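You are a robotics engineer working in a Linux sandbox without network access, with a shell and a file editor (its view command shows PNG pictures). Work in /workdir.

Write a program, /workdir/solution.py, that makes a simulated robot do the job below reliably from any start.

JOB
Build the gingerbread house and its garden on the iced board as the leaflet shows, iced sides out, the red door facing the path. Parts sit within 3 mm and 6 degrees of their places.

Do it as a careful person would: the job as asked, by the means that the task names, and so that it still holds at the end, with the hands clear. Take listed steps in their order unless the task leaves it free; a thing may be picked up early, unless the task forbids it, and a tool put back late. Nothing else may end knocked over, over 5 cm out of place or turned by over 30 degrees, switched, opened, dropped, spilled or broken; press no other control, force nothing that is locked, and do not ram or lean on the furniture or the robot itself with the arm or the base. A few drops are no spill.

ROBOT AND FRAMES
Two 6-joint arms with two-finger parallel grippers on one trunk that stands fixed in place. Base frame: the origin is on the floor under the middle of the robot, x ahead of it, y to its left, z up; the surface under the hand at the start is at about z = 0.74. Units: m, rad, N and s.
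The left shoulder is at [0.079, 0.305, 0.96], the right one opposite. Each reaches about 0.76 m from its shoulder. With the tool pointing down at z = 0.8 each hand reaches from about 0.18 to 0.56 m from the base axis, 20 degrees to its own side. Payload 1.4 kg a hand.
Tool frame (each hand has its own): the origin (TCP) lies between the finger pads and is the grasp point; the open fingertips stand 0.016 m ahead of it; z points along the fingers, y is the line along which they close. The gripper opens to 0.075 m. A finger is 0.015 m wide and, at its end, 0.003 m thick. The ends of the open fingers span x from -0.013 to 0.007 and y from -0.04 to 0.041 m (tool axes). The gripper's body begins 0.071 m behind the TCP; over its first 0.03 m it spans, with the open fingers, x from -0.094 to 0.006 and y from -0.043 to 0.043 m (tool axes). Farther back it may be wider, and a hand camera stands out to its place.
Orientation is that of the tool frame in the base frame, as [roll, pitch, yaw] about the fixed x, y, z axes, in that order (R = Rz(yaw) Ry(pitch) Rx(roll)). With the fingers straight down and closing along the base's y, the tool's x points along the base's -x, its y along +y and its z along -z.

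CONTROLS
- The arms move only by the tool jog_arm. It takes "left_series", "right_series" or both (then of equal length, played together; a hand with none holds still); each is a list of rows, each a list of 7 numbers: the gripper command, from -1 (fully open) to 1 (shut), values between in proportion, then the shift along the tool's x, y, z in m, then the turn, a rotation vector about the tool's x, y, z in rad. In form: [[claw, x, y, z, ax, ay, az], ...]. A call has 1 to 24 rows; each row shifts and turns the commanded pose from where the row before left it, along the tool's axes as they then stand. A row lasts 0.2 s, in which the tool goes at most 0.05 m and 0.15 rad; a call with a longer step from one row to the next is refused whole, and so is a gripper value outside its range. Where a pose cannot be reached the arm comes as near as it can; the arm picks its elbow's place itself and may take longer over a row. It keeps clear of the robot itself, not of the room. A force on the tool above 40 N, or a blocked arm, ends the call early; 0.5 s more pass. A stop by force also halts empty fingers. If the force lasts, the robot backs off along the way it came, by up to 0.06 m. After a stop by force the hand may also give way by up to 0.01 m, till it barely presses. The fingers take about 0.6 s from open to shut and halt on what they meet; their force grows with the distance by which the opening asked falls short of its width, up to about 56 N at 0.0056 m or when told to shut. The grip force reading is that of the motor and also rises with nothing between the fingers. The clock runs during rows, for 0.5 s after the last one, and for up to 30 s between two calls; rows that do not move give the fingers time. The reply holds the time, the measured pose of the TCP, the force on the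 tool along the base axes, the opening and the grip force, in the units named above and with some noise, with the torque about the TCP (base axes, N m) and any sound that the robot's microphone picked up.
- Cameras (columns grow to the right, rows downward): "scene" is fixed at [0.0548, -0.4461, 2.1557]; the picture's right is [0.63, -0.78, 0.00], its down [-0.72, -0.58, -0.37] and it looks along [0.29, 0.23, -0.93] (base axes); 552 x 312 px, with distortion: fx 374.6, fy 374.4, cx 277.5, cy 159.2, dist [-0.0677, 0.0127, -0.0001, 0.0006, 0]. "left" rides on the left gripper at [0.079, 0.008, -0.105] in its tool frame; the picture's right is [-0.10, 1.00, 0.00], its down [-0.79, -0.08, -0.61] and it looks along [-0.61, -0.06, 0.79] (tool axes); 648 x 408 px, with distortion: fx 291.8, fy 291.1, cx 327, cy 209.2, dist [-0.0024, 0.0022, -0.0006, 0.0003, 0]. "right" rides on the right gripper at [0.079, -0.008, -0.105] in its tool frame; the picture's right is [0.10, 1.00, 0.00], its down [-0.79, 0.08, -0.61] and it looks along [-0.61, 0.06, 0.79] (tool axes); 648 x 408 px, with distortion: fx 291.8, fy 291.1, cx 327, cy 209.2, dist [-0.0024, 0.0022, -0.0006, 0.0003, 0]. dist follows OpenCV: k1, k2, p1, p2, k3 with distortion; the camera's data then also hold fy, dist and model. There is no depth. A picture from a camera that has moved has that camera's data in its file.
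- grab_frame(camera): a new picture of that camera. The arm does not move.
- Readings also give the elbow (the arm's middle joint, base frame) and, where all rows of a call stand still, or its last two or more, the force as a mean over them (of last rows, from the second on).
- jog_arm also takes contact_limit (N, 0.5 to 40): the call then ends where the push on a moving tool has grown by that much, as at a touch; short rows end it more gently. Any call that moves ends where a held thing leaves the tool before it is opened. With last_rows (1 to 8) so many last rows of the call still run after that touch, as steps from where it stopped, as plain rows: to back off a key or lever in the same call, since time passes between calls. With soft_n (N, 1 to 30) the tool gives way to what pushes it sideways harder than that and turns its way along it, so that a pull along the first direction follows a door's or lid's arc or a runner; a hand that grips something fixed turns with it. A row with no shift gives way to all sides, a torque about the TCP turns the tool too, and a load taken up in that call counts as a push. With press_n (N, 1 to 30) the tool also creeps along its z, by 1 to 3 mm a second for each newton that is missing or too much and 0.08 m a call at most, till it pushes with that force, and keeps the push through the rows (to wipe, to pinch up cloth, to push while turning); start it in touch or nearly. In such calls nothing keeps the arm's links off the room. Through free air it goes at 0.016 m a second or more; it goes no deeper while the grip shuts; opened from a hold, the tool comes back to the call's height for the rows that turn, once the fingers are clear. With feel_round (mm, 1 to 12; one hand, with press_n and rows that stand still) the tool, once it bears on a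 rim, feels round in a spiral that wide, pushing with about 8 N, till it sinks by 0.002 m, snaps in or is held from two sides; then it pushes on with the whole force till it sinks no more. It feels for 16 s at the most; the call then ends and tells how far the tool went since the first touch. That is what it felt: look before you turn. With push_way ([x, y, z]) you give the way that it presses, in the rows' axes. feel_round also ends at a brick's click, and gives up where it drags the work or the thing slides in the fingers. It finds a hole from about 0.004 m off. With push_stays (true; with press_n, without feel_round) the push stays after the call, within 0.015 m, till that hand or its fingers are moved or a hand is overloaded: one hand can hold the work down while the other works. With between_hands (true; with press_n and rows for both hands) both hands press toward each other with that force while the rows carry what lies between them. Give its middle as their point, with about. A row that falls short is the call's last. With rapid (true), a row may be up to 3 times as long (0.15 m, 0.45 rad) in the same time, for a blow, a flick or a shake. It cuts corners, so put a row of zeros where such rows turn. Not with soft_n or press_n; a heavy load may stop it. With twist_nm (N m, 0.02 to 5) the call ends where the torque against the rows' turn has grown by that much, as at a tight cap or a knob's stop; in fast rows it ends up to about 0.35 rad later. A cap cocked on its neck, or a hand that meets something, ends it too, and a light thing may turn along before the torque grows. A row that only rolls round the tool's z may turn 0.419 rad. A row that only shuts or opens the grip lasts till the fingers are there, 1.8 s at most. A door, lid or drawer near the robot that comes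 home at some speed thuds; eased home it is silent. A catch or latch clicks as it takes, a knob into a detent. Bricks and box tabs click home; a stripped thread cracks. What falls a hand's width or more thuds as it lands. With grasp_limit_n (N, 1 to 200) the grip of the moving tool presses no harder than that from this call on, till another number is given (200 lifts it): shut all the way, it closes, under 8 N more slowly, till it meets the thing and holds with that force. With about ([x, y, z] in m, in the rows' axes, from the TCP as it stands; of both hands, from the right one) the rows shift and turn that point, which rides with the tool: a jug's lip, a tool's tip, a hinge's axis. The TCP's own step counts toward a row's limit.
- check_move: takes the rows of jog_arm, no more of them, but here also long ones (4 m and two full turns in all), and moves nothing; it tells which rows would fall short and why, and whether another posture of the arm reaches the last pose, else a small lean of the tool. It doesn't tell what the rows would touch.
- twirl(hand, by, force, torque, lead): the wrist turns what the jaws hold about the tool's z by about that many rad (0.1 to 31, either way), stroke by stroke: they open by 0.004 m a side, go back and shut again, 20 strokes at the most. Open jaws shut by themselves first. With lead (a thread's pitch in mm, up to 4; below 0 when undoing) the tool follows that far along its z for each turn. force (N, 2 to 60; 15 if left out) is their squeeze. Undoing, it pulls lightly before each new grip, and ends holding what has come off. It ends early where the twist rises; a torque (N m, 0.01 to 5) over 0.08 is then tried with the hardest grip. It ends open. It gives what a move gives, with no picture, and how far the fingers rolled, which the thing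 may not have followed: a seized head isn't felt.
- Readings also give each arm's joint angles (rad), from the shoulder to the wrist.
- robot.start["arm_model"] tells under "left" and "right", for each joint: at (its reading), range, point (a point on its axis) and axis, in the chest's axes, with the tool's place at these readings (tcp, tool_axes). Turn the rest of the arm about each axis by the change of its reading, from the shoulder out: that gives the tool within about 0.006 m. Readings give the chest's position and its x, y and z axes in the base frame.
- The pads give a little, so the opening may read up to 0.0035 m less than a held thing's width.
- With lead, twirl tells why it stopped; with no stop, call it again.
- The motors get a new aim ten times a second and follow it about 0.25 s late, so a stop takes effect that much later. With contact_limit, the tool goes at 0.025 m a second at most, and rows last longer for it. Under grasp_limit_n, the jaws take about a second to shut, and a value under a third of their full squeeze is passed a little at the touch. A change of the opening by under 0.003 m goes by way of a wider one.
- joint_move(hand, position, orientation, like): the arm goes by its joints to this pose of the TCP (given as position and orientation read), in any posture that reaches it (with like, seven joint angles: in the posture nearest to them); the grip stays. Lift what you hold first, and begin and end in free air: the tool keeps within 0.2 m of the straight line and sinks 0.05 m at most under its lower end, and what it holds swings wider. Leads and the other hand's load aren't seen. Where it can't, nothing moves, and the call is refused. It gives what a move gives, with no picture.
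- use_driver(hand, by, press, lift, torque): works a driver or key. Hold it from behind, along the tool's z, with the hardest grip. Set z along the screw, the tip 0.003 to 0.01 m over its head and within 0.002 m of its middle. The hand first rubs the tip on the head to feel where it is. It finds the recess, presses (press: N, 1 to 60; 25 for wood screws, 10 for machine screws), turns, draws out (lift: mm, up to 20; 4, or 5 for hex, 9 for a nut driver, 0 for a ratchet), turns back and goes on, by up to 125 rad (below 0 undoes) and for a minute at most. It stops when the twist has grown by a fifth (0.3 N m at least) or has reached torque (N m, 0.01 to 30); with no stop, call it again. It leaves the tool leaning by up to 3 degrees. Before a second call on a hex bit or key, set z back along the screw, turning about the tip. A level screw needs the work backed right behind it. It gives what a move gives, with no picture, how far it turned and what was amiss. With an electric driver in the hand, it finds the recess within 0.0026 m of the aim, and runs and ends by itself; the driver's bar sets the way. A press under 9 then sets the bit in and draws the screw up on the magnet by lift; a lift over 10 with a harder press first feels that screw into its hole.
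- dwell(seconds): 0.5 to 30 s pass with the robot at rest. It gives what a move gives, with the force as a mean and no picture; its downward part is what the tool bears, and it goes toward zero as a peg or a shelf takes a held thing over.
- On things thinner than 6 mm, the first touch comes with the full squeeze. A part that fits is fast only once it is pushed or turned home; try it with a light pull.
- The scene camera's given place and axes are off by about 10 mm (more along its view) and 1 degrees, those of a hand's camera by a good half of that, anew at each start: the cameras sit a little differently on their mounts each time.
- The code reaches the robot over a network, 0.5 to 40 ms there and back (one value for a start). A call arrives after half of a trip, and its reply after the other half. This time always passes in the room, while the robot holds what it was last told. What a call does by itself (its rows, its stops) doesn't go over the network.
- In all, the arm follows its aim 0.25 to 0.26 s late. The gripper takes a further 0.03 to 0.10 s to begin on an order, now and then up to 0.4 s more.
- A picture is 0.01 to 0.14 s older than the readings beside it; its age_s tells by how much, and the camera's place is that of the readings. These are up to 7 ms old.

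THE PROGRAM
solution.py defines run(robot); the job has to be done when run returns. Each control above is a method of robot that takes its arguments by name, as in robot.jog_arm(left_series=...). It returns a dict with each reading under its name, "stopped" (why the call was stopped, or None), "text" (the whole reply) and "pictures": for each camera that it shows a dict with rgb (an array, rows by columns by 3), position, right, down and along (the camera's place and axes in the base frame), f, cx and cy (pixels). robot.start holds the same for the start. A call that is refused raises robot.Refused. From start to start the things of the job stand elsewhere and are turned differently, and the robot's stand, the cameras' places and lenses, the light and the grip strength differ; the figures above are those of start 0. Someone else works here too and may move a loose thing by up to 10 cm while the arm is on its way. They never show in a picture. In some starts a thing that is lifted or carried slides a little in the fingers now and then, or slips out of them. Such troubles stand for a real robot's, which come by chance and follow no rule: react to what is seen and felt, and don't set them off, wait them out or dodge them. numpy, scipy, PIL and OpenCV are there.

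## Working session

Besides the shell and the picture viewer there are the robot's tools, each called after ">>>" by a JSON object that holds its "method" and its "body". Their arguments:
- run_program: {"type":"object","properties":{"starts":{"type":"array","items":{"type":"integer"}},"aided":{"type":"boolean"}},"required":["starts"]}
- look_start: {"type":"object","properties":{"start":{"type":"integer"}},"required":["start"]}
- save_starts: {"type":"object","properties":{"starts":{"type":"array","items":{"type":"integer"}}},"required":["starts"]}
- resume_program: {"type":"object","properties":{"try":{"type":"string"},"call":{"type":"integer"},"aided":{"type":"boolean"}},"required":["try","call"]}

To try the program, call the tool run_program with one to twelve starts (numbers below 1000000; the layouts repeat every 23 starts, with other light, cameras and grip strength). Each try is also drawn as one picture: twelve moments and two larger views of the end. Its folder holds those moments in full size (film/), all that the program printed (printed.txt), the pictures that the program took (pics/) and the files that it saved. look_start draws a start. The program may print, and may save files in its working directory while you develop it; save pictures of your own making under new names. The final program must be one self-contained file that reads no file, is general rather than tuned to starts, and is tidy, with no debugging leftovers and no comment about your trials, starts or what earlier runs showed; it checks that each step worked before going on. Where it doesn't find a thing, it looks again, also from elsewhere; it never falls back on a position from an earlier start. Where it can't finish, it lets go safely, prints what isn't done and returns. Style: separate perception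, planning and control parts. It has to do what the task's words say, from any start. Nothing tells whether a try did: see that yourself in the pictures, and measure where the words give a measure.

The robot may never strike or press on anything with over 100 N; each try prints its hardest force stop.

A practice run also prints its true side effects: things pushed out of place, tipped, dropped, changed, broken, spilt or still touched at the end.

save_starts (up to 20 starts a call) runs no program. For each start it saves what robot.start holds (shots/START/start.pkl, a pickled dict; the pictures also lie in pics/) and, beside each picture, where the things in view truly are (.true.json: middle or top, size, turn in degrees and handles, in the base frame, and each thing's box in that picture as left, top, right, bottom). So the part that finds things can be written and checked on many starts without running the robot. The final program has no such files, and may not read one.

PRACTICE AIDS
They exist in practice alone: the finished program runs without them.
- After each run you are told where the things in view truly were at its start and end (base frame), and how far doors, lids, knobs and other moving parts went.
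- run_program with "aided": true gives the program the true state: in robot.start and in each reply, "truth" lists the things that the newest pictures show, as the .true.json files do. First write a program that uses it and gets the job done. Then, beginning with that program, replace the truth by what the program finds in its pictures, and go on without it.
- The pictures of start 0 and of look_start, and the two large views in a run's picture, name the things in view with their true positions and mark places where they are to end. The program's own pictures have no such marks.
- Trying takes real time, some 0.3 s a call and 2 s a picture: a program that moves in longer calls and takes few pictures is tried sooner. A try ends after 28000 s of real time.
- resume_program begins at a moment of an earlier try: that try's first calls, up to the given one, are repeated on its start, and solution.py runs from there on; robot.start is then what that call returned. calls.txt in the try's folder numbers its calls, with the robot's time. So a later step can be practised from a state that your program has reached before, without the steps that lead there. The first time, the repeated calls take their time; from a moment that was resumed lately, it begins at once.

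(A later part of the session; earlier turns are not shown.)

```bash
cd /workdir && cat src/60_plan.py src/62_paths.py dev/hooks.py dev/x1.py dev/build.py
```

```text
# ============================================================================
# Planning: grasps, handovers, paths and points of view
# ============================================================================

STAND_OFF = 0.045     # a grasp is approached from this far back along the fingers
SPARE = 0.014         # by this much the fingers open wider than what they take
LEEWAY = 0.007        # and by this much when they let go
LIFT = 0.025          # a piece is drawn this far out of its rack
MEETING_POINTS = [(0.36, 0, 0.93), (0.3, 0, 0.96), (0.4, 0, 1.0), (0.35, 0.1, 0.97), (0.35, -0.1, 0.97)]
GRACE = 0.002         # a plan keeps this much room in reserve for the grasp to turn out differently
HOVER = 0.006         # the gap over its place at which a piece is lined up


class Grasps:
    """Tool poses in a piece's frame, with the widths gripped and a cost for each."""

    def __init__(self, poses, widths, costs):
        self.poses, self.widths, self.costs = map(np.asarray, (poses, widths, costs))
        self.openings = np.minimum(self.widths + SPARE, FULL_OPENING)

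    def __getitem__(self, index):
        return Grasps(self.poses[index], self.widths[index], self.costs[index])

    def __len__(self):
        return len(self.costs)

    def plus(self, costs):
        return Grasps(self.poses, self.widths, self.costs + costs)

    def likeness(self, pose):
        apart = (self.poses - pose)[:, :3, 1:] / (1, 0.4, 0.02)
        return np.exp(-np.sum(apart ** 2, axis=(1, 2)))

    def best(self, count):
        """The cheapest ones, thinned out so that they differ."""
        rank, chosen = self.costs.copy(), []
        while len(chosen) < count and np.isfinite(rank).any():
            chosen.append(rank.argmin())
            rank += self.likeness(self.poses[chosen[-1]])
            rank[chosen[-1]] = np.inf
        return self[np.array(chosen, int)]


def present_grasp(arm):
    return Grasps([inverse(arm.held.local)], [arm.width], [0.0])


def both_ways(tip, closing, along, width, cost):
    """The two tool poses that put the fingertips at a point, given in millimetres."""
    return [(frame((tip - 14.5 * along) * MM, np.c_[np.cross(y, along), y, along]), width * MM, cost)
            for y in (closing, -closing)]


def pinches(shape):
    """Grasps on a biscuit's two faces, from every side."""
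    mask = np.zeros((500, 500), np.uint8)
    cv2.fillPoly(mask, [np.rint(loop + 250).astype(np.int32) for loop in shape.loops], 1)
    z, x = np.argwhere(mask).mean(axis=0) - 250
    middle, grasps = np.array([x, 0, z]), []

    def inside(points):
        return mask[tuple(np.rint(points[..., [2, 0]].T + 250).astype(int))]

    for angle, aside in itertools.product(np.arange(0, 360, 15) * DEG, range(-63, 64, 7)):
        along = np.array([np.sin(angle), 0, -np.cos(angle)])
        side = np.cross((0, 1, 0), along)
        line = middle + aside * side + np.outer(np.arange(-90, 90), along)
        hits = inside(line)
        for depth in (9.5, 15, 22, 30) if hits.any() else ():
            tip = line[hits.argmax()] + depth * along
            pad = tip + np.array([a * side - b * along for a in range(-6, 7, 2) for b in range(1, 20, 2)])
            cover, after_slide = inside(pad).mean(), inside(pad + (0, 0, 15)).mean()
            if cover > 0.35 and inside(tip - 2 * along):
                cost = (5 * (1 - cover) ** 2 + 4 * (1 - after_slide) ** 4
                        + (norm(tip - 8 * along - middle) / 60) ** 2)
                grasps += both_ways(tip, np.array([0.0, 1, 0]), along, THICK, cost)
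    return grasps


def clasps(centre, closing, width, cost, depths=(3, 10)):
    """Grasps across a piece at one spot, from all round the line of closing."""
    closing = np.array(closing, float) / norm(closing)
    first = np.cross(closing, (0, 1, 0) if abs(closing[1]) < 0.99 else (1, 0, 0))
    grasps = []
    for angle, depth in itertools.product(np.arange(0, 360, 15) * DEG, depths):
        along = rot(angle * closing) @ first / norm(first)
        grasps += both_ways(centre + depth * along, closing, along, width, cost + 2.5 / depth)
    return grasps


def grasp_set(kind):
    shape, level, upright = SHAPES[kind], (1, 0, 0), (0, 0, 1)
    grasps = pinches(shape) if shape.loops else []
    if "gable" in kind:
        grasps += clasps((0, 0, 90.5), level, 67, 1.5) + clasps((0, 0, -5.5), level, 50, 2.5)
    elif kind == "wall":
        for x in (-20, 0, 20):
            grasps += clasps((x, 0, 29), upright, 58, 2)
    elif kind == "fence":
        grasps += clasps((0, 0, 14), level, 60, 1.2)
    elif "tree" in kind:
        grasps += clasps((0, 0, -5.5), level, 16, 2)
        grasps += clasps(*(((0, 0, 29.5), level, 40) if "tall" in kind else ((0, 0, 21.8), level, 31.6)), 2.5)
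    elif kind == "cane":
        for z, angle in itertools.product((12, 26, 40), np.arange(0, 180, 22.5) * DEG):
            grasps += clasps((0, 0, z), (np.sin(angle), np.cos(angle), 0), 7.7, 0.5, (9,))
        grasps += clasps((6, 0, 58), (0, 1, 0), 7.7, 0, (12,))
    elif kind == "stick":
        for x, angle in itertools.product((-40, -20, 0, 20, 40), np.arange(0, 180, 15) * DEG):
            grasps += clasps((x, 0, 0), (0, np.cos(angle), np.sin(angle)), 10.8, (x / 45) ** 2, (3, 5))
    grasps = Grasps(*zip(*grasps))
    return grasps[hand_boxes(grasps.poses, grasps.openings).gap(shape.boxes) > 0.0015]


def penalty(value, least, ample):
    """A cost that is small for an ample value, and grows without bound towards the least."""
    return np.where(value > least, ((ample - least) / np.maximum(value - least, 1e-9)) ** 1.5 / 4, np.inf)


def posture_cost(arm, tools, grace=0.0):
    return penalty(margin(arm.solve(tools)) + 10 * grace, 0.0, 0.2)


def station_cost(arm, piece, grasps, spare, rise, obstacles, grace=0.0):
    """The cost of taking or leaving a piece at a pose, by each grasp."""
    tools = piece @ grasps.poses
    stops = np.stack([tools, tools @ shift(z=-STAND_OFF), shifts(rise) @ tools])
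    costs = posture_cost(arm, stops, grace).max(axis=0)
    able = np.flatnonzero(costs < 20)
    costs[costs >= 20] = np.inf
    if len(able):
        openings = np.minimum(grasps.widths[able] + spare, FULL_OPENING)
        gaps = arm.boxes(arm.solve(stops[:, able]), openings, load=False).gap(obstacles, 0.015)
        costs[able] += penalty(gaps.min(axis=0) + grace, 0.0, 0.006)
    return costs


def meeting_cost(first, second, grace=0.0):
    """For each pair of grasps, the cost of two hands holding one piece by them."""
    def room(tools, openings):
        return Boxes.join([hand_boxes(tools, openings), WAKE.boxes.at(tools)])

    costs = np.empty((len(first), len(second)))
    for i, (pose, opening) in enumerate(zip(first.poses, first.openings)):
        gaps = room(inverse(pose) @ second.poses, second.openings).gap(room(np.eye(4), opening), 0.025)
        costs[i] = penalty(gaps + grace, 0.003, 0.016)
    return costs


class Route:
    """How a piece gets to its place: the hands in turn, each with its grasp."""

    def __init__(self, piece, cost, holds):
        self.piece, self.cost, self.holds = piece, cost, holds


class Planner:
    HANDOVER = 4.0

    def __init__(self, world):
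        self.world = world
        self.grasps = {kind: grasp_set(kind) for kind in SHAPES}

    def shun(self, piece, grasp):
        """Make grasps like one that failed less likely to be chosen."""
        grasps = self.grasps[piece.name]
        self.grasps[piece.name] = grasps.plus(2 * grasps.likeness(grasp.poses))

    def way_out(self, piece):
        """The shift that frees a piece from where it is."""
        for place in self.world.places:
            if piece.parent is self.world.board and piece.name == place.kind and place.distance(piece) < 0.01:
                return self.world.board.pose[:3, :3] @ place.way * max(place.depth + HOVER, LIFT)
        return np.array([0, 0, LIFT])

    def takes(self, arm, piece):
        """The piece's grasps, with the cost of taking it from where it is."""
        grasps = self.grasps[piece.name]
        return grasps.plus(station_cost(arm, piece.pose, grasps, SPARE, self.way_out(piece),
                                        self.world.obstacles([piece])))

    def leaves(self, arm, place, grasps, grace=0.0):
        """For each grasp, the cost of putting a piece in its place, and the pose it then has."""
        board, obstacles = self.world.board.pose, self.world.obstacles()
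        rise = board[:3, :3] @ place.way * (place.depth + HOVER)
        poses = place.poses()
        costs = np.array([station_cost(arm, board @ pose, grasps, LEEWAY, rise, obstacles, grace)
                          for pose in poses])
        return costs.min(axis=0), poses[costs.argmin(axis=0)]

    def meeting_poses(self, piece, middle):
        """Poses of the piece in the free air before the board."""
        return shifts(middle) @ TURNINGS @ shifts(-piece.shape.middle)

    def handover_costs(self, piece, giver, given, taken):
        """For each pair of grasps, the cost of passing the piece from one to the other."""
        poses = self.meeting_poses(piece, (0.36, 0, 0.93))[:, None]
        giving = posture_cost(giver, poses @ given.poses).astype(np.float32)
        taking = posture_cost(self.world.other(giver), poses @ taken.poses).astype(np.float32)
        postures = np.array([(column[:, None] + taking).min(axis=0) for column in giving.T])
        return self.HANDOVER + postures + meeting_cost(given, taken)

    def passing_cost(self, giver, given, grasp):
        """The cost of the other hand's coming to this grasp, with the giver standing as it does."""
        tools = giver.tool.pose @ inverse(given.poses[0]) @ grasp.poses @ np.array([np.eye(4), shift(z=-STAND_OFF)])
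        return (meeting_cost(given, grasp[None], GRACE)[0, 0]
                + posture_cost(self.world.other(giver), tools, GRACE).max())

    def route(self, piece, place, starts):
        """The cheapest route from any of the first holds, given as arms with their grasps."""
        grasps = self.grasps[piece.name]
        routes = [Route(piece, np.inf, [])]
        for arm, first in starts:
            first = first[np.isfinite(first.costs)]
            if len(first):
                costs = first.costs + self.leaves(arm, place, first, GRACE if arm.held else 0.0)[0]
                routes.append(Route(piece, costs.min(), [(arm, first[costs.argmin()])]))
        if min(route.cost for route in routes) > self.HANDOVER + 3:
            lasts = {arm: grasps.plus(self.leaves(arm, place, grasps)[0]).best(60) for arm in self.world.arms}
            for count in (1, 2):
                if min(route.cost for route in routes) > count * (self.HANDOVER + 2) + 1:
                    routes += [self.relay(piece, arm, [first.best(60)] + [grasps.best(120)] * (count - 1)
                                          + [lasts[self.world.other(arm) if count == 1 else arm]])
                               for arm, first in starts]
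        return min(routes, key=lambda route: route.cost)

    def relay(self, piece, arm, stages):
        """The cheapest chain of grasps, one from each stage, with the hands taking turns."""
        if not all(map(len, stages)):
            return Route(piece, np.inf, [])
        costs, chains = stages[0].costs, [[(arm, grasp)] for grasp in stages[0]]
        for given, taken in zip(stages, stages[1:]):
            totals = costs[:, None] + self.handover_costs(piece, arm, given, taken) + taken.costs
            arm, costs = self.world.other(arm), totals.min(axis=0)
            chains = [chains[i] + [(arm, grasp)] for i, grasp in zip(totals.argmin(axis=0), taken)]
        return Route(piece, costs.min(), chains[costs.argmin()])

    def meeting(self, giver, grasp):
        """The giver's postures for passing its piece on to this grasp, best first."""
        piece, taker = giver.held, self.world.other(giver)
        poses = np.concatenate([self.meeting_poses(piece, middle) for middle in MEETING_POINTS])
        giving, taking = poses @ inverse(piece.local), poses @ grasp.poses
        back = shift(z=-STAND_OFF)
        stops = [(giver, giving), (giver, giving @ back), (taker, taking), (taker, taking @ back)]
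        costs = sum(posture_cost(arm, tools) for arm, tools in stops)
        costs += 0.1 * sum(np.abs(arm.solve(tools) - REST).sum(axis=1) for arm, tools in stops[::2])
        obstacles, choices = self.world.obstacles(), []
        for index in np.argsort(costs)[:40]:
            if np.isfinite(costs[index]):
                gives, takes = giver.solve(giving[index]), taker.solve(taking[index])
                room = min(arm.boxes(arm.solve(tools[index])).gap(obstacles) for arm, tools in stops)
                apart = min(giver.link_boxes(gives).gap(taker.boxes(takes)),
                            taker.link_boxes(takes).gap(giver.boxes(gives)))
                choices.append((costs[index] + penalty(min(room, apart), 0.015, 0.03), index))
        return [giver.solve(giving[index]) for cost, index in sorted(choices) if np.isfinite(cost)]


class Stuck(Exception):
    """A step did not work out."""


REST = np.array([-0.25, -0.3, 1.5, 1.45, np.pi / 2, -0.25])


def detours(arm, joints):
    """Postures near the given one, from which the hand has more room."""
    tool = arm.frames(joints)[-1]
    inward = (arm.foot - tool)[:3, 3] * (1, 1, 0)
    up, back, inward = np.array([0, 0, 1.0]), -tool[:3, 2], inward / norm(inward)
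    steps = [0.04 * up, 0.04 * back, 0.09 * up, 0.09 * back, 0.06 * up + 0.03 * inward,
             0.13 * up + 0.07 * inward, 0.06 * up + 0.1 * inward, 0.07 * (up + back)]
    postures = arm.solve(shifts(np.array(steps)) @ tool)
    return list(postures[margin(postures) > -0.05])


def look_out(world, arm, tool, support):
    """A posture over a tool pose, high enough to miss these things even if they were moved."""
    top = max(apply(body.pose, body.shape.corners)[:, 2].max() for body in world.on(support))
    layer = Boxes(shift(0.5, 0, top - 0.2)[None], np.array([(0.6, 1.0, 0.2)]))
    joints = arm.solve(tool)
    postures = np.array([joints] + detours(arm, joints))
    moved = np.linalg.norm(arm.frames(postures)[-1][:, :3, 3] - tool[:3, 3], axis=1)
    merit = (np.minimum(arm.boxes(postures).gap(layer), 0.012) - 0.05 * moved
             + np.minimum(arm.boxes(postures).gap(world.obstacles()), 0.015)
             + 0.1 * np.minimum(margin(postures), 0.05))
    return postures[merit.argmax()]


def joint_line(a, b, step):
    return np.linspace(a, b, int(np.abs(b - a).max() / step) + 2)


def find_path(world, arm, goal):
    """Postures to pass on the way to the goal, well clear of everything; or None."""
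    obstacles = Boxes.join([world.obstacles(), world.other(arm).boxes()])
    ends = np.array([arm.joints, goal])
    end_gaps = arm.boxes(ends).gap(obstacles)
    end_points = arm.frames(ends)[-1][:, :3, 3]
    postures = [arm.joints, goal, REST] + detours(arm, arm.joints) + detours(arm, goal)
    postures += [(a + b) / 2 for a, b in ((arm.joints, REST), (goal, REST))]
    postures.append(np.r_[goal[0], REST[1:5], goal[5]])
    postures.append(np.r_[arm.joints[0], REST[1:5], goal[5]])

    def is_clear(a, b, room):
        line = joint_line(a, b, 0.03)
        travelled = np.linalg.norm(arm.frames(line)[-1][:, None, :3, 3] - end_points, axis=2)
        needed = np.minimum((end_gaps - 0.3 * np.abs(end_gaps) + 4 * room * travelled).min(axis=1), room)
        return np.all(arm.boxes(line).gap(obstacles) >= needed)

    for room in (0.025, 0.01, 0.003):
        queue, reached = [(0.0, [0])], set()
        while queue:
            length, trail = heapq.heappop(queue)
            here = trail[-1]
            if here in reached or here and not is_clear(postures[trail[-2]], postures[here], room):
                continue
            if here == 1:
                return [postures[i] for i in trail[1:]]
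            reached.add(here)
            so_far = length - np.abs(goal - postures[here]).max() if here else 0.0
            for i, posture in enumerate(postures):
                ahead = np.abs(posture - postures[here]).max() + np.abs(goal - posture).max()
                heapq.heappush(queue, (so_far + ahead + 0.05, trail + [i]))
    return None


def looking_at(arm, point, distances, off_centre):
    """Tool poses from which the hand's camera sees a point past the fingers."""
    draws = np.random.default_rng(0).uniform(-1, 1, (6, 4000))
    azimuth, height, below, aside, roll = (np.array([0, 39, 11, 0, 0])[:, None] + draws[:5] * np.array(
        [180, 31, 0.5 * off_centre, off_centre, 60])[:, None]) * DEG
    distance = np.interp(draws[5], (-1, 1), distances)
    level = frame(rotation=[[0, 0, 1], [1, 0, 0], [0, 1, 0]])
    cameras = (shifts(point) @ turns(2, azimuth) @ turns(1, height) @ level
               @ shifts(np.outer(distance, (0, 0, -1))) @ turns(2, roll) @ turns(0, -below) @ turns(1, aside))
    return cameras @ inverse(arm.camera.local)


def overviews(world, arm, spot, distance, count=3):
    """Easy postures, high over the table, from which the hand sees a spot from different sides."""
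    tools = looking_at(arm, spot, (distance, distance + 0.09), 8)
    postures = arm.solve(tools)
    eyes = (tools @ arm.camera.local)[:, :3, 3]
    rank = (0.3 * np.abs(postures - REST).sum(axis=1) - np.minimum(margin(postures), 0.4)
            + 3 * np.linalg.norm(eyes - spot, axis=1))
    rank[(tools[:, 2, 3] < 0.92) | (margin(postures) < 0.05)] = np.inf
    able = np.flatnonzero(np.isfinite(rank))
    if len(able):
        rank[able[arm.boxes(postures[able]).gap(world.obstacles()) < 0.02]] = np.inf
    chosen = []
    while len(chosen) < count and np.isfinite(rank).any():
        chosen.append(rank.argmin())
        rank[np.linalg.norm(eyes - eyes[chosen[-1]], axis=1) < 0.12] = np.inf
    return list(postures[chosen])


def sharpness(world, arm, piece, reference):
    """What the arm's picture would tell of the piece's pose relative to the reference bodies."""
    edges = Edges(arm.sight.but(bodies=world.bodies()), [piece] + reference, 2)
    spreads = [np.linalg.inv(4 * edges.information(bodies, piece.pose) + np.diag(np.repeat(sigma, 3) ** -2.0))
               for bodies, sigma in (([piece], (0.01, 0.1)), (reference, (0.002, 0.005)))]
    return np.linalg.inv(spreads[0] + spreads[1] * bool(reference))


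def viewpoint(world, arm, piece, reference, spots, keep_out, known, avoid):
    """Postures from which the arm sees where the given spots of a piece are, best first."""
    point = apply(piece.pose, spots.mean(axis=0))
    postures = np.r_[arm.joints[None], arm.solve(looking_at(arm, point, (0.16, 0.36), 22))]
    postures = postures[margin(postures) > 0.1]
    gaps = np.minimum(arm.boxes(postures).gap(world.obstacles()), arm.boxes(postures).gap(keep_out) - 0.01)
    postures = postures[gaps > 0.02]
    eyes = (arm.frames(postures)[-1] @ arm.camera.local)[:, :3, 3]
    effort = 0.1 * np.abs(postures - arm.joints).max(axis=1) + 0.1 / margin(postures)
    effort[np.all(postures == arm.joints, axis=1)] = 0
    for eye in avoid:
        effort += 5 * (np.linalg.norm(eyes - eye, axis=1) < 0.07)
    levers = np.vstack([np.c_[np.eye(3), np.cross(np.eye(3), spot).T] for spot in spots])

    def blur(information):
        return np.sqrt(np.trace(levers @ np.linalg.inv(information) @ levers.T) / len(spots))

    rank, choices = effort + 4 * np.linalg.norm(eyes - point, axis=1), []
    for _ in range(min(36, len(postures))):
        index = rank.argmin()
        with arm.supposed(postures[index]):
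            remaining = blur(known + sharpness(world, arm, piece, reference))
        if remaining < 0.85 * blur(known):
            choices.append((remaining * (1 + 0.4 * effort[index]), index))
        rank += 1.2 * np.exp(-np.sum((eyes - eyes[index]) ** 2, axis=1) / 0.05 ** 2)
    return [postures[index] for _, index in sorted(choices)]


def opening_to_leave(world, arm):
    """The opening at which the fingers are drawn back with the most room to all sides."""
    obstacles = Boxes.join([world.obstacles(), world.other(arm).boxes()])
    openings = np.minimum(arm.width + np.array([LEEWAY, 0.01, 0.014, 0.018, 0.024, 0.03]), FULL_OPENING)
    tools = arm.tool.pose @ shifts(np.outer(np.linspace(0, STAND_OFF, 6), (0, 0, -1)))
    gaps = [finger_boxes(tools, opening).gap(obstacles, 0.012) for opening in openings]
    return openings[np.argmax(np.min(gaps, axis=1) + 0.3 * np.mean(gaps, axis=1))]

# ---- development hooks (not part of the final program) ----
import pickle,time,zlib,base64,traceback
np.set_printoptions(precision=2,suppress=True,linewidth=190)
class Spy:
    def __init__(s,robot):
        s.robot=robot;s.start=robot.start;s.Refused=robot.Refused;s.n=0;s.log=[];s.truth=robot.start.get('truth');s.pics=0;s.t=0
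    def __getattr__(s,name):
        f=getattr(s.robot,name)
        def call(**kw):
            s.n+=1;r=f(**kw)
            if r.get('truth'): s.truth=r['truth']
            s.t=r.get('time',s.t)
            k={a:b for a,b in r.items() if a!='pictures'}
            k['pictures']={c:{a:b for a,b in p.items() if a!='rgb'} for c,p in (r.get('pictures') or {}).items()}
            for c,p in (r.get('pictures') or {}).items(): p['call']=s.n+CALL0;p['cam']=c;s.pics+=1
            s.log.append((name,kw,k))
            if r.get('stopped'): print('  !! call',s.n+CALL0,'STOPPED',r['stopped'])
            for line in r.get('text','').split('\n'):
                if any(w in line.lower() for w in ('sound','heard','thud','click','crack','short','reach','clear')) and name!='check_move': print('  !! call',s.n+CALL0,line[:300])
            return r
        return call
CALL0=0;SPY=None;B=None;FITS=[];STATES={}
def all_bodies(W): return [W.overhead,W.board,W.leaflet]+W.racks+W.pieces+[b for a in W.arms for b in [a.tool,a.camera]+a.fingers]
def get_state(B):
    W=B.world;L=all_bodies(W);T=L+[a.flaws for a in W.arms];ix=lambda b:None if b is None else T.index(b)
    plain=lambda o:{k:copy.deepcopy(v) for k,v in vars(o).items() if isinstance(v,(np.ndarray,float,int,bool,np.floating))}
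    return dict(bodies=[(b.local.copy(),ix(b.parent)) for b in L],unknown=[ix(b) for b in W.unknown],slots=[(ix(t),r) for t,r in W.belief.slots.items()],cov=W.belief.covariance.copy(),
      arms=[(plain(a),a.flaws.values.copy(),ix(a.held),plain(B.drives[a])) for a in W.arms],places=[ix(p.piece) for p in W.places])
def set_state(B,S):
    W=B.world;L=all_bodies(W);T=L+[a.flaws for a in W.arms];at_=lambda i:None if i is None else T[i]
    for b,(l,p) in zip(L,S['bodies']): b.local=l.copy();b.parent=at_(p)
    W.unknown=[T[i] for i in S['unknown']];W.belief.slots={T[i]:r for i,r in S['slots']};W.belief.covariance=S['cov'].copy()
    for a,(p,f,h,d) in zip(W.arms,S['arms']): vars(a).update(copy.deepcopy(p));a.flaws.values=f.copy();a.held=at_(h);vars(B.drives[a]).update(copy.deepcopy(d))
    for p,i in zip(W.places,S['places']): p.piece=at_(i)
def mark(tag='',quiet=False):
    STATES[SPY.n+CALL0]=get_state(B)
    if not quiet: print('== call %d t=%.0f real=%.0f %s'%(SPY.n+CALL0,SPY.t,time.time()-T0,tag),flush=True)
_V=View.__init__
def _vi(s,picture,camera,bodies): _V(s,picture,camera,bodies);s.call=(picture.get('call',0),camera.name.split()[0])
View.__init__=_vi
_F=Fit.__init__;STAGE={ROUGH:'R',NORMAL:'N',FINE:'F'}
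def _fi(s,belief,views,wanted,stages=NORMAL):
    L=all_bodies(B.world) if B else None
    if B: FITS.append(dict(state=get_state(B),views=[v.call for v in views],wanted=[L.index(b) for b in wanted],stages=stages))
    _F(s,belief,views,wanted,stages)
    if not B: return
    ag=['%s %d/%.2f'%(b.name,*s.agreement([b])) for b in wanted if s.agreement([b])[0]>10]
    mv=['%s %.1f/%.0f'%(b.name,norm(p[:3])*1e3,norm(p[3:])*1e3) for b,p in zip(s.free,s.step.reshape(-1,6)) if norm(p[:3])>7e-4 or norm(p[3:])>0.012]
    LAST[0]=('   fit%d %s %s: %s | %s'%(len(FITS)-1,STAGE.get(stages,'?'),' '.join('%d%s'%(c,n[0]) for c,n in FITS[-1]['views']),', '.join(ag),', '.join(mv)))
    if VERBOSE: print(LAST[0])
Fit.__init__=_fi
LAST=[''];_M=Eyes.match
def _ma(s,*a,**k):
    r=_M(s,*a,**k)
    if not r: print('   REJECTED' if VERBOSE else 'REJ'+LAST[0])
    return r
Eyes.match=_ma
_G=Drive.glide
def _gl(s,*goals,**k):
    goal=goals[-1];e0=goal[:3,3]-s.arm.tool.pose[:3,3];q0=s.arm.joints;want=s.arm.solve(goal)-s.arm.solve(s.arm.tool.pose)
    r=_G(s,*goals,**k);e=s.arm.tool.pose[:3,3]-goal[:3,3]
    if VERBOSE>1: print('   glide%d %s by %s left %s rot %.0f | dq %s miss %s'%(SPY.n+CALL0,s.arm.name[0],np.round(e0*1e3,1),np.round(e*1e3,1),norm(offset(goal,s.arm.tool.pose)[3:])*1e3,np.round(want*1e3).astype(int),np.round((s.arm.joints-q0-want)*1e3).astype(int)))
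    return r
Drive.glide=_gl
def _note(s,word,m):
    arm=next((a for a in s.world.arms if a.held),None)
    c=m.mean(axis=0)*1e3;d=(m[-1]-m[0])*500
    print(' %s%s(%.1f %.1f %.1f%s)'%(word[0] if word!='placed' else word,SPY.n+CALL0 if word!='hover' else '',*c,'' if norm(d)<.5 else ' ~%.1f'%norm(d)),end='\n' if word=='placed' else '' if word!='peck' else 'F%.0f'%norm(SPY.log[-1][2][arm.name+'_force']))
Builder.note=_note
_P=Drive.pinch
def _pi(s,w):
    r=_P(s,w)
    if not r or w>0.011 or not 3.5<s.arm.squeeze<11: print('   %d pinch %s %.1f -> %.1f mm %.1f N'%(SPY.n+CALL0,s.arm.name,w*1e3,s.arm.opening*1e3,s.arm.squeeze))
    return r
Drive.pinch=_pi
def _wrap(name):
    f=getattr(Builder,name)
    def g(s,*a):
        if name in('take','hand_over','insert'): print(' > %s %.1f %s'%(name,s.route.cost,' '.join(desc(*h) for h in s.route.holds[(name!='take'):3 if name=='take' else 2])))
        else: print(' > %s %s'%(name,a[0].name if a else ''))
        try: return f(s,*a)
        finally: mark('',True)
    setattr(Builder,name,g)
for _n in ('take','hand_over','insert','search','locate','inspect'): _wrap(_n)
_T=Eyes.track
def _tr(s,views,piece,*a):
    l0=piece.local;n=len(FITS);r=_T(s,views,piece,*a);d=offset(inverse(l0),inverse(piece.local))*1e3
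    if not r: print('   TRACK FAILED',LAST[0])
    elif norm(d[:3])>3 or norm(d[3:])>60: print('   SLID fit%d'%n,np.round(d).astype(int))
    return r
Eyes.track=_tr
_CH=Builder.check
def _ch(s,views):
    had=[p for p in s.world.places if p.piece];_CH(s,views)
    for p in had:
        if not p.piece: print('   UNPLACED',p.name,LAST[0])
Builder.check=_ch
VERBOSE=1;STATE=None
def desc(a,g):
    P=g.poses;v=lambda x:''.join('%+d'%round(10*c) for c in x);return '%s(w%.0f %.0f,%.0f z%s y%s c%.1f)'%(a.name[0],g.widths*1e3,P[0,3]*1e3,P[2,3]*1e3,v(P[:3,2]),v(P[:3,1]),g.costs)
def run(robot):
    global SPY,B,T0
    T0=time.time();SPY=Spy(robot)
    import sys,io
    out=sys.stdout;buf=sys.stdout=io.StringIO()
    try: _run(robot)
    finally:
        sys.stdout=out;t=buf.getvalue();open('notes.txt','w').write(t)
        keep=[l[:150] for l in t.split('\n') if any(w in l for w in ('Trying','SLID','UNPLACED','MISSING','!!','Error','end;','FAILED'))]
        print('\n'.join(keep[:6]+keep[6:][-5:]))
def _run(robot):
    global B
    if STATE:
        SPY.start,state=pickle.loads(zlib.decompress(base64.b64decode(STATE)));SPY.t=robot.start.get('time',0)
        for p in SPY.start['pictures'].values(): p['rgb']=np.zeros(p['rgb'],np.uint8)
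    START=dict(SPY.start,pictures={c:dict(p,rgb=p['rgb'].shape) for c,p in SPY.start['pictures'].items()})
    B=Builder(SPY)
    if STATE: set_state(B,state)
    try: main(B)
    except Exception: print(traceback.format_exc())
    mark('end; pictures %d'%SPY.pics)
    print('MISSING',[p.name for p in B.world.places if p.piece is None])
    for f in FITS: f['state']['cov']=f['state']['cov'][np.triu_indices(len(f['state']['cov']))]
    open('log.pkl','wb').write(zlib.compress(pickle.dumps(dict(log=SPY.log,fits=FITS,states=STATES,call0=CALL0,start=START))))
_RL=Builder.release
def _rl(s,arm,place,*a): _RL(s,arm,place,*a);mark(place.name)
Builder.release=_rl
def main(B):
    if STATE: B.survey=lambda:None
    B.build()
VERBOSE=0
"""build.py EXPERIMENT [TRY CALL] : writes solution.py with hooks; build.py final"""
import sys,glob,pickle,zlib,base64
s=''.join(open(f).read() for f in sorted(glob.glob('/workdir/src/*.py')))
if sys.argv[1]!='final':
    s+=open('/workdir/dev/hooks.py').read()+open('/workdir/dev/'+sys.argv[1]+'.py').read()
    if len(sys.argv)>2:
        L=pickle.loads(zlib.decompress(open('/workdir/runs/%s/log.pkl'%sys.argv[2],'rb').read()));c=int(sys.argv[3])
        st=L.get('start')
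        if st is None:
            st=pickle.load(open('/workdir/shots/%s/start.pkl'%sys.argv[2].split('start')[1],'rb'))
            for p in st['pictures'].values(): p['rgb']=p['rgb'].shape
        s+='\nCALL0=%d\nSTATE=%r\n'%(c,base64.b64encode(zlib.compress(pickle.dumps((st,L['states'][c])))).decode())
compile(s,'solution.py','exec');open('/workdir/solution.py','w').write(s);print(len(s.split('\n')),'lines')
```

>>> {"method": "run_program", "body": {"starts": [21,22,11,2], "aided": true}}

```text
start 21: the program ran to its end; ended at 1027 s after 668 calls; force stops 0; side effects: gb back is still touched; picture: runs/040_start21/film.png
truly, at the start (base frame, m): gingerbread door gable middle [0.443, 0.328, 0.806], turned -109.0 degrees; gingerbread window gable middle [0.396, 0.194, 0.806], turned -109.0 degrees; gingerbread side wall middle [0.341, 0.364, 0.775], turned -109.0 degrees; gingerbread side wall middle [0.294, 0.23, 0.775], turned -109.0 degrees; gingerbread roof panel middle [0.392, 0.346, 0.79], turned -109.0 degrees; gingerbread roof panel middle [0.345, 0.212, 0.79], turned -109.0 degrees; peppermint stick middle [0.547, -0.378, 0.771], turned -31.0 degrees; tall gingerbread tree middle [0.544, -0.286, 0.791], turned -121.0 degrees; small gingerbread tree middle [0.506, -0.349, 0.781], turned -121.0 degrees; gingerbread fence middle [0.499, -0.256, 0.769], turned -121.0 degrees; gingerbread fence middle [0.459, -0.323, 0.769], turned -121.0 degrees; candy cane middle [0.426, -0.379, 0.784], turned -121.0 degrees; candy cane middle [0.467, -0.415, 0.784], turned -121.0 degrees; wall panel rack middle [0.368, 0.279, 0.749], turned -109.0 degrees; garden piece rack middle [0.502, -0.352, 0.755], turned -121.0 degrees; iced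 house board middle [0.505, -0.05, 0.753], turned -90.0 degrees
truly, at the end (base frame, m): gingerbread door gable middle [0.476, -0.073, 0.825], turned -96.0 degrees; gingerbread window gable middle [0.557, -0.074, 0.826], turned 84.0 degrees; gingerbread side wall middle [0.512, -0.115, 0.805], turned -1.0 degrees; gingerbread side wall middle [0.52, -0.032, 0.805], turned 179.0 degrees; gingerbread roof panel middle [0.392, 0.346, 0.79], turned -109.0 degrees; gingerbread roof panel middle [0.542, 0.046, 0.769], turned 179.0 degrees; peppermint stick middle [0.547, -0.378, 0.771], turned -31.0 degrees; tall gingerbread tree middle [0.544, -0.286, 0.791], turned -121.0 degrees; small gingerbread tree middle [0.506, -0.349, 0.781], turned -121.0 degrees; gingerbread fence middle [0.499, -0.256, 0.769], turned -121.0 degrees; gingerbread fence middle [0.459, -0.323, 0.769], turned -121.0 degrees; candy cane middle [0.426, -0.379, 0.784], turned -121.0 degrees; candy cane middle [0.467, -0.415, 0.784], turned -121.0 degrees; iced house board middle [0.505, -0.05, 0.753], turned -90.0 degrees; garden piece rack middle [0.502, -0.352, 0.755], turned -121.0 degrees; gingerbread leaflet middle [0.781, -0.294, 0.873], turned -92.0 degrees
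 h(-0.5 -2.3 13.4) p33(0.2 -0.7 5.9)F3 h(0.2 -0.7 5.9) p34(-0.1 -0.5 4.1)F3 h(-0.8 1.5 12.7) p36(-0.8 0.1 3.8)F5 h(-0.8 0.1 3.8) p37(-0.6 0.3 0.9)F3  
  !! call 210 right hand out of reach, approached as far as the arm can: row 5 (row 5: the arm would meet the other arm; short by 0.004 m and 0.0 rad)
 h(-20.2 4.0 26.0) p225(-14.0 2.6 21.8 ~0.9)F2 h(-22.4 -2.8 21.6) p227(-16.4 -0.1 19.4 ~1.0)F3 s229(-15.2 1.5 19.6 ~1.1) h(-21.4 -1.7 20.6 ~0.6) p231(
 h(-14.2 -0.9 13.4 ~0.7) p304(-9.3 0.8 12.5 ~0.7)F2 h(-17.3 -1.8 14.2 ~0.8) p306(-10.3 0.6 12.2 ~0.6)F1 s308(-10.2 0.1 12.9) h(-15.2 -0.4 13.8 ~0.5) p
 h(-13.3 -2.8 11.6 ~0.8) p383(-6.1 -0.1 7.9 ~0.6)F2 h(-10.5 -3.4 7.4 ~0.8) p385(-6.2 -0.5 7.3 ~0.8)F2 s387(-6.4 -0.9 7.4 ~0.6) h(-12.9 -2.9 9.1 ~0.8) 
 h(-14.0 -3.0 11.5 ~1.0) p462(-2.6 0.8 5.5 ~0.5)F2 h(-2.6 0.8 5.5 ~0.5) p463(-2.0 1.1 5.4 ~1.1)F2 h(-6.8 -1.0 5.3 ~1.0) p465(-2.9 0.1 4.0 ~1.1)F2 s467
Trying again: the left hand does not see the window gable.
Trying again: the right hand does not see the window gable.
Trying again: the right hand does not see the window gable.
== call 668 t=1027 real=1598 end; pictures 235
MISSING ['back gable', 'front gable', 'left wall', 'right wall', 'left roof', 'right roof', 'ridge', 'left cane', 'right cane', 'left tree', 'right tr

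start 22: the program ran to its end; ended at 744 s after 462 calls; force stops 0; side effects: none; picture: runs/040_start22/film.png
truly, at the start (base frame, m): gingerbread door gable middle [0.453, 0.333, 0.806], turned -78.0 degrees; gingerbread window gable middle [0.483, 0.194, 0.806], turned -78.0 degrees; gingerbread side wall middle [0.348, 0.31, 0.775], turned -78.0 degrees; gingerbread side wall middle [0.378, 0.171, 0.775], turned -78.0 degrees; gingerbread roof panel middle [0.401, 0.322, 0.79], turned -78.0 degrees; gingerbread roof panel middle [0.431, 0.183, 0.79], turned -78.0 degrees; peppermint stick middle [0.581, -0.426, 0.771], turned -24.0 degrees; tall gingerbread tree middle [0.568, -0.334, 0.791], turned -114.0 degrees; small gingerbread tree middle [0.537, -0.402, 0.781], turned -114.0 degrees; gingerbread fence middle [0.519, -0.31, 0.769], turned -114.0 degrees; gingerbread fence middle [0.487, -0.382, 0.769], turned -114.0 degrees; candy cane middle [0.46, -0.441, 0.784], turned -114.0 degrees; candy cane middle [0.506, -0.472, 0.784], turned -114.0 degrees; wall panel rack middle [0.416, 0.252, 0.749], turned -78.0 degrees; garden piece rack middle [0.534, -0.405, 0.755], turned -114.0 degrees
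truly, at the end (base frame, m): gingerbread door gable middle [0.503, -0.1, 0.815], turned -90.0 degrees; gingerbread window gable middle [0.582, -0.101, 0.815], turned 90.0 degrees; gingerbread side wall middle [0.541, -0.142, 0.795], turned 0.0 degrees; gingerbread side wall middle [0.541, -0.058, 0.795], turned 180.0 degrees; gingerbread roof panel middle [0.545, -0.135, 0.845], turned 0.0 degrees; gingerbread roof panel middle [0.544, -0.066, 0.845], turned 180.0 degrees; peppermint stick middle [0.542, -0.101, 0.88], turned 90.0 degrees; tall gingerbread tree middle [0.569, -0.335, 0.791], turned -114.0 degrees; small gingerbread tree middle [0.539, -0.403, 0.781], turned -114.0 degrees; gingerbread fence middle [0.521, -0.312, 0.769], turned -114.0 degrees; gingerbread fence middle [0.489, -0.383, 0.769], turned -114.0 degrees; candy cane middle [0.451, -0.055, 0.792], turned 90.0 degrees; candy cane middle [0.507, -0.473, 0.784], turned -114.0 degrees; iced house board middle [0.505, -0.1, 0.753], turned -90.0 degrees; garden piece rack middle [0.536, -0.406, 0.755], turned -114.0 degrees; wall panel rack middle [0.416, 0.252, 0.749], turned -78.0 degrees
   SLID fit18 [ 7  0  1 18 14  7]
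   SLID fit25 [ 4  0 -3 10 80  8]
   SLID fit46 [-2  0  3 14 -5  8]
   SLID fit47 [  5   1 -11 -13  84  10]
   SLID fit53 [ 3  0 -6 -8 55 -4]
   SLID fit60 [ -5   0 -11   1  39  11]
Trying again: no way to bring the right roof to its place.
Trying again: no way to bring the right roof to its place.
Trying again: no way to bring the right roof to its place.
== call 462 t=744 real=1101 end; pictures 142
MISSING ['right roof', 'right cane', 'left tree', 'right tree', 'left fence', 'right fence']

start 11: the program ran to its end; ended at 936 s after 586 calls; force stops 0; side effects: gb ridge is still touched; picture: runs/040_start11/film.png
truly, at the start (base frame, m): gingerbread door gable middle [0.551, 0.471, 0.806], turned -89.0 degrees; gingerbread window gable middle [0.553, 0.329, 0.806], turned -89.0 degrees; gingerbread side wall middle [0.443, 0.47, 0.775], turned -89.0 degrees; gingerbread side wall middle [0.445, 0.328, 0.775], turned -89.0 degrees; gingerbread roof panel middle [0.497, 0.47, 0.79], turned -89.0 degrees; gingerbread roof panel middle [0.499, 0.328, 0.79], turned -89.0 degrees; peppermint stick middle [0.545, -0.267, 0.771], turned 9.0 degrees; tall gingerbread tree middle [0.483, -0.198, 0.791], turned -81.0 degrees; small gingerbread tree middle [0.495, -0.271, 0.781], turned -81.0 degrees; gingerbread fence middle [0.429, -0.205, 0.769], turned -81.0 degrees; gingerbread fence middle [0.442, -0.282, 0.769], turned -81.0 degrees; candy cane middle [0.453, -0.346, 0.784], turned -81.0 degrees; candy cane middle [0.508, -0.347, 0.784], turned -81.0 degrees; garden piece rack middle [0.494, -0.275, 0.755], turned -81.0 degrees; wall panel rack middle [0.498, 0.399, 0.749], turned -89.0 degrees
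truly, at the end (base frame, m): gingerbread door gable middle [0.503, 0.05, 0.815], turned -90.0 degrees; gingerbread window gable middle [0.583, 0.05, 0.815], turned 90.0 degrees; gingerbread side wall middle [0.541, 0.092, 0.795], turned -180.0 degrees; gingerbread side wall middle [0.541, 0.007, 0.795], turned 0.0 degrees; gingerbread roof panel middle [0.546, 0.015, 0.845], turned 0.0 degrees; gingerbread roof panel middle [0.545, 0.089, 0.848], turned -174.0 degrees; peppermint stick middle [0.548, 0.049, 0.909], turned 90.0 degrees; tall gingerbread tree middle [0.483, -0.198, 0.791], turned -81.0 degrees; gingerbread fence middle [0.429, -0.205, 0.769], turned -81.0 degrees; candy cane middle [0.508, -0.347, 0.784], turned -81.0 degrees; iced house board middle [0.505, 0.05, 0.753], turned -90.0 degrees; gingerbread leaflet middle [0.792, -0.121, 0.873], turned -91.0 degrees; garden piece rack middle [0.494, -0.275, 0.755], turned -81.0 degrees; wall panel rack middle [0.498, 0.399, 0.749], turned -89.0 degrees
   TRACK FAILED    fit72 N 269l 270r: stick 371/0.12, left finger 81/0.16, left finger 154/0.03, right finger 46/0.76, right finger 119/0.60 | left ha
   SLID fit73 [-2  0  3 -6  5 -3]
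  !! call 320 STOPPED stopped in row 1 (left hand): the held thing left the tool; the commanded pose is now the measured one
  !! call 393 STOPPED stopped in row 1 (left hand): the held thing left the tool; the commanded pose is now the measured one
 h(-1.9 1.3 9.3) p405(-2.1 1.6 2.2)F3 s407(-2.1 2.2 2.2) h(-2.4 0.4 6.4) p409(1.0 1.7 2.6)F3 s411(0.8 1.9 2.4) h(-0.5 -0.4 7.0) p413(0.4 -0.7 2.6)F3 s
   TRACK FAILED    fit149 N 518r 519l: cane 161/0.09, right finger 125/0.79, right finger 120/0.93, left finger 93/0.81, left finger 40/0.68 | right h
Trying again: the stick cannot be made out in the fingers.
   TRACK FAILED    fit185 N 585l 586r: stick 49/0.16, board 452/0.77, door gable 307/0.60, window gable 33/0.48, roof 1605/0.72, roof 943/0.25, wall 3
Trying again: the stick cannot be made out in the fingers.
== call 586 t=936 real=1399 end; pictures 205
MISSING ['ridge', 'right cane', 'left tree', 'right tree', 'left fence', 'right fence']

start 2: the program ran to its end; ended at 908 s after 580 calls; force stops 0; side effects: none; picture: runs/040_start2/film.png
truly, at the start (base frame, m): gingerbread door gable middle [0.514, 0.335, 0.806], turned -79.0 degrees; gingerbread window gable middle [0.542, 0.195, 0.806], turned -79.0 degrees; gingerbread side wall middle [0.408, 0.313, 0.775], turned -79.0 degrees; gingerbread side wall middle [0.436, 0.174, 0.775], turned -79.0 degrees; gingerbread roof panel middle [0.461, 0.324, 0.79], turned -79.0 degrees; gingerbread roof panel middle [0.489, 0.185, 0.79], turned -79.0 degrees; peppermint stick middle [0.53, -0.442, 0.771], turned -8.0 degrees; tall gingerbread tree middle [0.49, -0.358, 0.791], turned -98.0 degrees; small gingerbread tree middle [0.481, -0.432, 0.781], turned -98.0 degrees; gingerbread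 fence middle [0.437, -0.349, 0.769], turned -98.0 degrees; gingerbread fence middle [0.427, -0.427, 0.769], turned -98.0 degrees; candy cane middle [0.418, -0.491, 0.784], turned -98.0 degrees; candy cane middle [0.47, -0.508, 0.784], turned -98.0 degrees; wall panel rack middle [0.475, 0.254, 0.749], turned -79.0 degrees; garden piece rack middle [0.478, -0.435, 0.755], turned -98.0 degrees
truly, at the end (base frame, m): gingerbread door gable middle [0.501, -0.1, 0.815], turned -90.0 degrees; gingerbread window gable middle [0.58, -0.099, 0.814], turned 90.0 degrees; gingerbread side wall middle [0.541, -0.057, 0.795], turned -179.0 degrees; gingerbread side wall middle [0.541, -0.141, 0.795], turned 1.0 degrees; gingerbread roof panel middle [0.542, -0.065, 0.845], turned -180.0 degrees; gingerbread roof panel middle [0.542, -0.134, 0.845], turned 0.0 degrees; peppermint stick middle [0.539, -0.1, 0.88], turned 93.0 degrees; tall gingerbread tree middle [0.46, -0.011, 0.799], turned -89.0 degrees; small gingerbread tree middle [0.46, -0.188, 0.789], turned -91.0 degrees; gingerbread fence middle [0.413, -0.042, 0.777], turned -90.0 degrees; gingerbread fence middle [0.413, -0.159, 0.777], turned -90.0 degrees; candy cane middle [0.451, -0.055, 0.792], turned 90.0 degrees; candy cane middle [0.45, -0.145, 0.792], turned -90.0 degrees; garden piece rack middle [0.478, -0.436, 0.755], turned -98.0 degrees; wall panel rack middle [0.476, 0.254, 0.749], turned -79.0 degrees
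   SLID fit13 [ -4   0   3  -1 -10  17]
   TRACK FAILED    fit21 N 38r 39l: window gable 217/0.29, right finger 55/0.55, right finger 165/0.67, left finger 62/0.16, left finger 41/0.37 | lef
   SLID fit22 [-6 -1  1  2 -3  1]
 h(-0.9 -0.1 37.3) p212(0.8 -1.1 22.0)F1 h(0.8 -1.1 22.0) p213(0.1 -1.2 8.6)F1 h(0.1 -1.2 8.6) p214(-0.5 1.6 2.9)F9 s216(-0.8 1.4 2.0) h(-0.8 1.4 2.0)
  !! call 361 STOPPED stopped in row 1 (right hand): the held thing left the tool; the commanded pose is now the measured one
  !! call 364 STOPPED stopped in row 3 (right hand): the held thing left the tool; the commanded pose is now the measured one
== call 580 t=908 real=1342 end; pictures 194
MISSING []
```

```bash
cd /workdir; cut -c1-420 runs/040_start2/notes.txt
```

```text
 > locate board
 > locate garden rack
 > locate board
 > locate panel rack
 > take 10.5 l(w7 -10,79 z+3+0-10 y+0-10+0 c0.6) r(w7 11,3 z+5+0+9 y+0-10+0 c0.3) l(w7 16,73 z-10+0-3 y+0-10+0 c0.8)
 > hand_over 9.9 r(w7 11,3 z+5+0+9 y+0-10+0 c0.3)
   SLID fit13 [ -4   0   3  -1 -10  17]
   TRACK FAILED    fit21 N 38r 39l: window gable 217/0.29, right finger 55/0.55, right finger 165/0.67, left finger 62/0.16, left finger 41/0.37 | left hand 1.2/1, right hand 1.6/2, window gable 3.2/21
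 > hand_over 5.2 l(w7 16,73 z-10+0-3 y+0-10+0 c0.8)
   SLID fit22 [-6 -1  1  2 -3  1]
 > insert 0.4 
 h(-0.3 -1.2 17.1) p73(-0.6 -1.7 0.2)F0 s75(-0.2 -0.8 0.7) placed79(-0.1 -0.7 0.4)
== call 79 t=147 real=240 back gable
 > take 0.7 l(w7 -27,47 z+7+0-7 y+0+10+0 c0.6)
 > insert 0.2 
 h(-2.4 -0.8 17.7) p105(-1.1 -0.9 3.7)F1 h(-1.1 -0.9 3.7) p106(-0.5 0.1 -0.1)F2 s108(0.0 0.3 0.5) placed112(-0.1 0.2 0.4)
== call 112 t=195 real=313 front gable
 > take 9.8 l(w7 -56,36 z+7+0-7 y+0-10+0 c1.2) r(w7 -4,51 z-5+0-9 y+0-10+0 c3.6)
 > hand_over 8.4 r(w7 -4,51 z-5+0-9 y+0-10+0 c3.6)
 > insert 0.5 
 h(-2.4 0.4 36.3) p159(-1.0 -1.1 23.6)F1 h(-1.0 -1.1 23.6) p160(-1.0 -0.6 14.6)F1 h(-1.0 -0.6 14.6) p161(-1.0 -0.3 5.5)F0 h(-1.0 -0.3 5.5) p162(-1.2 0.4 0.9)F3 s164(-0.8 0.5 0.3) placed168(-0.9 0.7 0.3)
== call 168 t=284 real=438 left wall
 > take 10.0 l(w7 11,43 z-3+0-10 y+0+10+0 c0.3) r(w7 -61,25 z+9+0-5 y+0+10+0 c5.5)
 > hand_over 9.7 r(w7 -61,25 z+9+0-5 y+0+10+0 c5.5)
 > insert 0.8 
 h(-0.9 -0.1 37.3) p212(0.8 -1.1 22.0)F1 h(0.8 -1.1 22.0) p213(0.1 -1.2 8.6)F1 h(0.1 -1.2 8.6) p214(-0.5 1.6 2.9)F9 s216(-0.8 1.4 2.0) h(-0.8 1.4 2.0) p217(-0.7 1.1 2.1)F8   TRACK FAILED    fit64 N 218r 219l: wall 11/0.09, board 1537/0.75, door gable 995/0.52, window gable 195/0.28, wall 479/0.88 | wall 1.0/8
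 s219(-0.8 1.3 1.7) h(0.7 -0.0 8.5) p221(0.0 1.2 1.9)F6 s223(-1.1 1.3 1.3) placed227(-1.1 1.0 0.5)
== call 227 t=374 real=587 right wall
 > take 5.9 l(w7 -57,71 z+7+0-7 y+0-10+0 c1.2) r(w7 2,74 z-5+0-9 y+0-10+0 c0.4)
 > hand_over 4.6 r(w7 2,74 z-5+0-9 y+0-10+0 c0.4)
 > insert 0.1 
 h(-17.4 -0.8 11.6) p271(-9.2 -0.1 7.8 ~0.6)F2 h(-13.6 -0.8 9.9) p273(-8.3 0.9 7.8 ~0.5)F2 s275(-9.6 0.0 7.8) h(-14.2 -0.4 10.7) p277(-8.1 1.7 9.5 ~0.6)F2 h(-14.6 -0.3 10.2) p279(-8.8 0.2 8.7 ~0.5)F2 s281(-9.7 -0.8 8.2) h(-14.4 -0.4 12.0) p283(-6.0 0.1 6.2)F3 h(-6.0 0.1 6.2) p284(-1.1 2.2 1.5)F2 s286(-1.2 2.1 0.6) placed290(-1.5 1.8 0.5)
== call 290 t=463 real=717 left roof
 > take 7.4 l(w7 7,72 z+0+0-10 y+0+10+0 c0.4) r(w7 -66,47 z+10+0-3 y+0+10+0 c2.7)
 > hand_over 7.0 r(w7 -66,47 z+10+0-3 y+0+10+0 c2.7)
 > insert 0.2 
 h(12.1 0.4 12.6 ~0.5) p332(1.0 -0.1 2.5)F2 s334(0.1 0.3 2.6) h(0.1 0.3 2.6) p335(0.6 -0.3 1.5 ~0.6)F2 s337(0.2 -0.3 2.3 ~0.5) h(4.1 -1.8 5.9) p339(0.7 1.2 0.7)F2 s341(0.4 1.7 0.9 ~0.6) placed345(0.4 1.4 0.3)
== call 345 t=540 real=833 right roof
 > take 7.1 r(w11 -43,11 z+3+0-10 y+0+10+0 c1.9)
  !! call 361 STOPPED stopped in row 1 (right hand): the held thing left the tool; the commanded pose is now the measured one
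   363 pinch right 10.8 -> 9.6 mm 57.0 N
  !! call 364 STOPPED stopped in row 3 (right hand): the held thing left the tool; the commanded pose is now the measured one
 > insert 0.4 
 h(-0.8 -1.6 9.5) p374(0.0 -1.9 -2.0)F1 s376(-0.2 -1.4 -1.8) placed380(-0.0 -1.5 -2.0)
== call 380 t=600 real=913 ridge
 > take 1.6 r(w8 6,60 z+0+0-10 y+0+10+0 c0.4)
 > insert 0.6 
 h(-2.0 1.5 19.5) p404(-0.4 0.1 10.0)F7 h(2.7 -3.8 13.4) p406(1.3 -0.8 2.4)F1 s408(0.4 0.1 1.6) placed412(0.2 0.0 -0.7)
== call 412 t=652 real=990 left cane
 > take 1.8 r(w8 6,60 z+0+0-10 y+0+10+0 c0.6)
REJ   fit114 N 417r: garden rack 213/0.46, small tree 35/0.80, fence 63/0.48, cane 99/0.90 | 
 > locate garden rack
 > insert 0.6 
 h(-1.1 -3.0 16.6) p440(-0.9 -0.9 8.8)F3 h(-0.9 -0.9 8.8) p441(-0.2 -0.5 -1.6)F3 s443(-0.2 -0.5 -1.7) placed447(0.6 -0.7 -1.4)
== call 447 t=704 real=1062 right cane
 > take 0.5 r(w7 0,55 z-3+0-10 y+0-10+0 c0.3)
 > insert 0.2 
 h(-1.0 0.4 16.8) p467(0.2 -0.9 3.7)F1 h(0.2 -0.9 3.7) p468(0.2 -1.0 1.2)F4 s470(-0.7 0.1 0.7) placed474(-0.6 0.2 0.3)
== call 474 t=744 real=1124 left tree
 > take 0.3 r(w7 3,31 z-3+0-10 y+0+10+0 c0.2)
 > insert 0.1 
 h(-0.2 -1.4 18.9) p496(-1.0 0.4 9.5)F4 h(0.3 0.0 14.9) p498(0.9 -0.0 1.9)F1 s500(0.6 -0.4 1.4) placed504(0.6 -0.3 0.4)
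== call 504 t=787 real=1182 right tree
 > take 1.8 r(w7 -21,23 z+0+0-10 y+0-10+0 c1.5)
 > insert 0.2 
 h(-0.1 2.1 18.8) p531(0.5 1.7 11.9)F4 h(0.3 0.2 15.0) p533(0.3 0.7 11.3)F4 s535(0.2 2.1 12.2) h(1.2 0.1 15.4) p537(1.3 -0.6 3.5)F1 h(1.3 -0.6 3.5) p538(1.2 -0.4 0.2)F4 s540(0.2 0.3 0.5) placed544(0.0 0.2 0.9)
== call 544 t=846 real=1261 left fence
 > take 1.6 r(w7 10,21 z-3+0-10 y+0+10+0 c1.1)
 > insert 0.3 
 h(0.3 0.0 17.5) p566(0.4 -0.2 6.7)F4 h(0.4 -0.2 6.7) p567(1.0 -0.1 -0.0)F3 s569(1.8 0.2 0.7) placed573(1.2 -0.1 0.6)
== call 573 t=887 real=1326 right fence
 > inspect 
== call 580 t=908 real=1342 end; pictures 194
MISSING []
```

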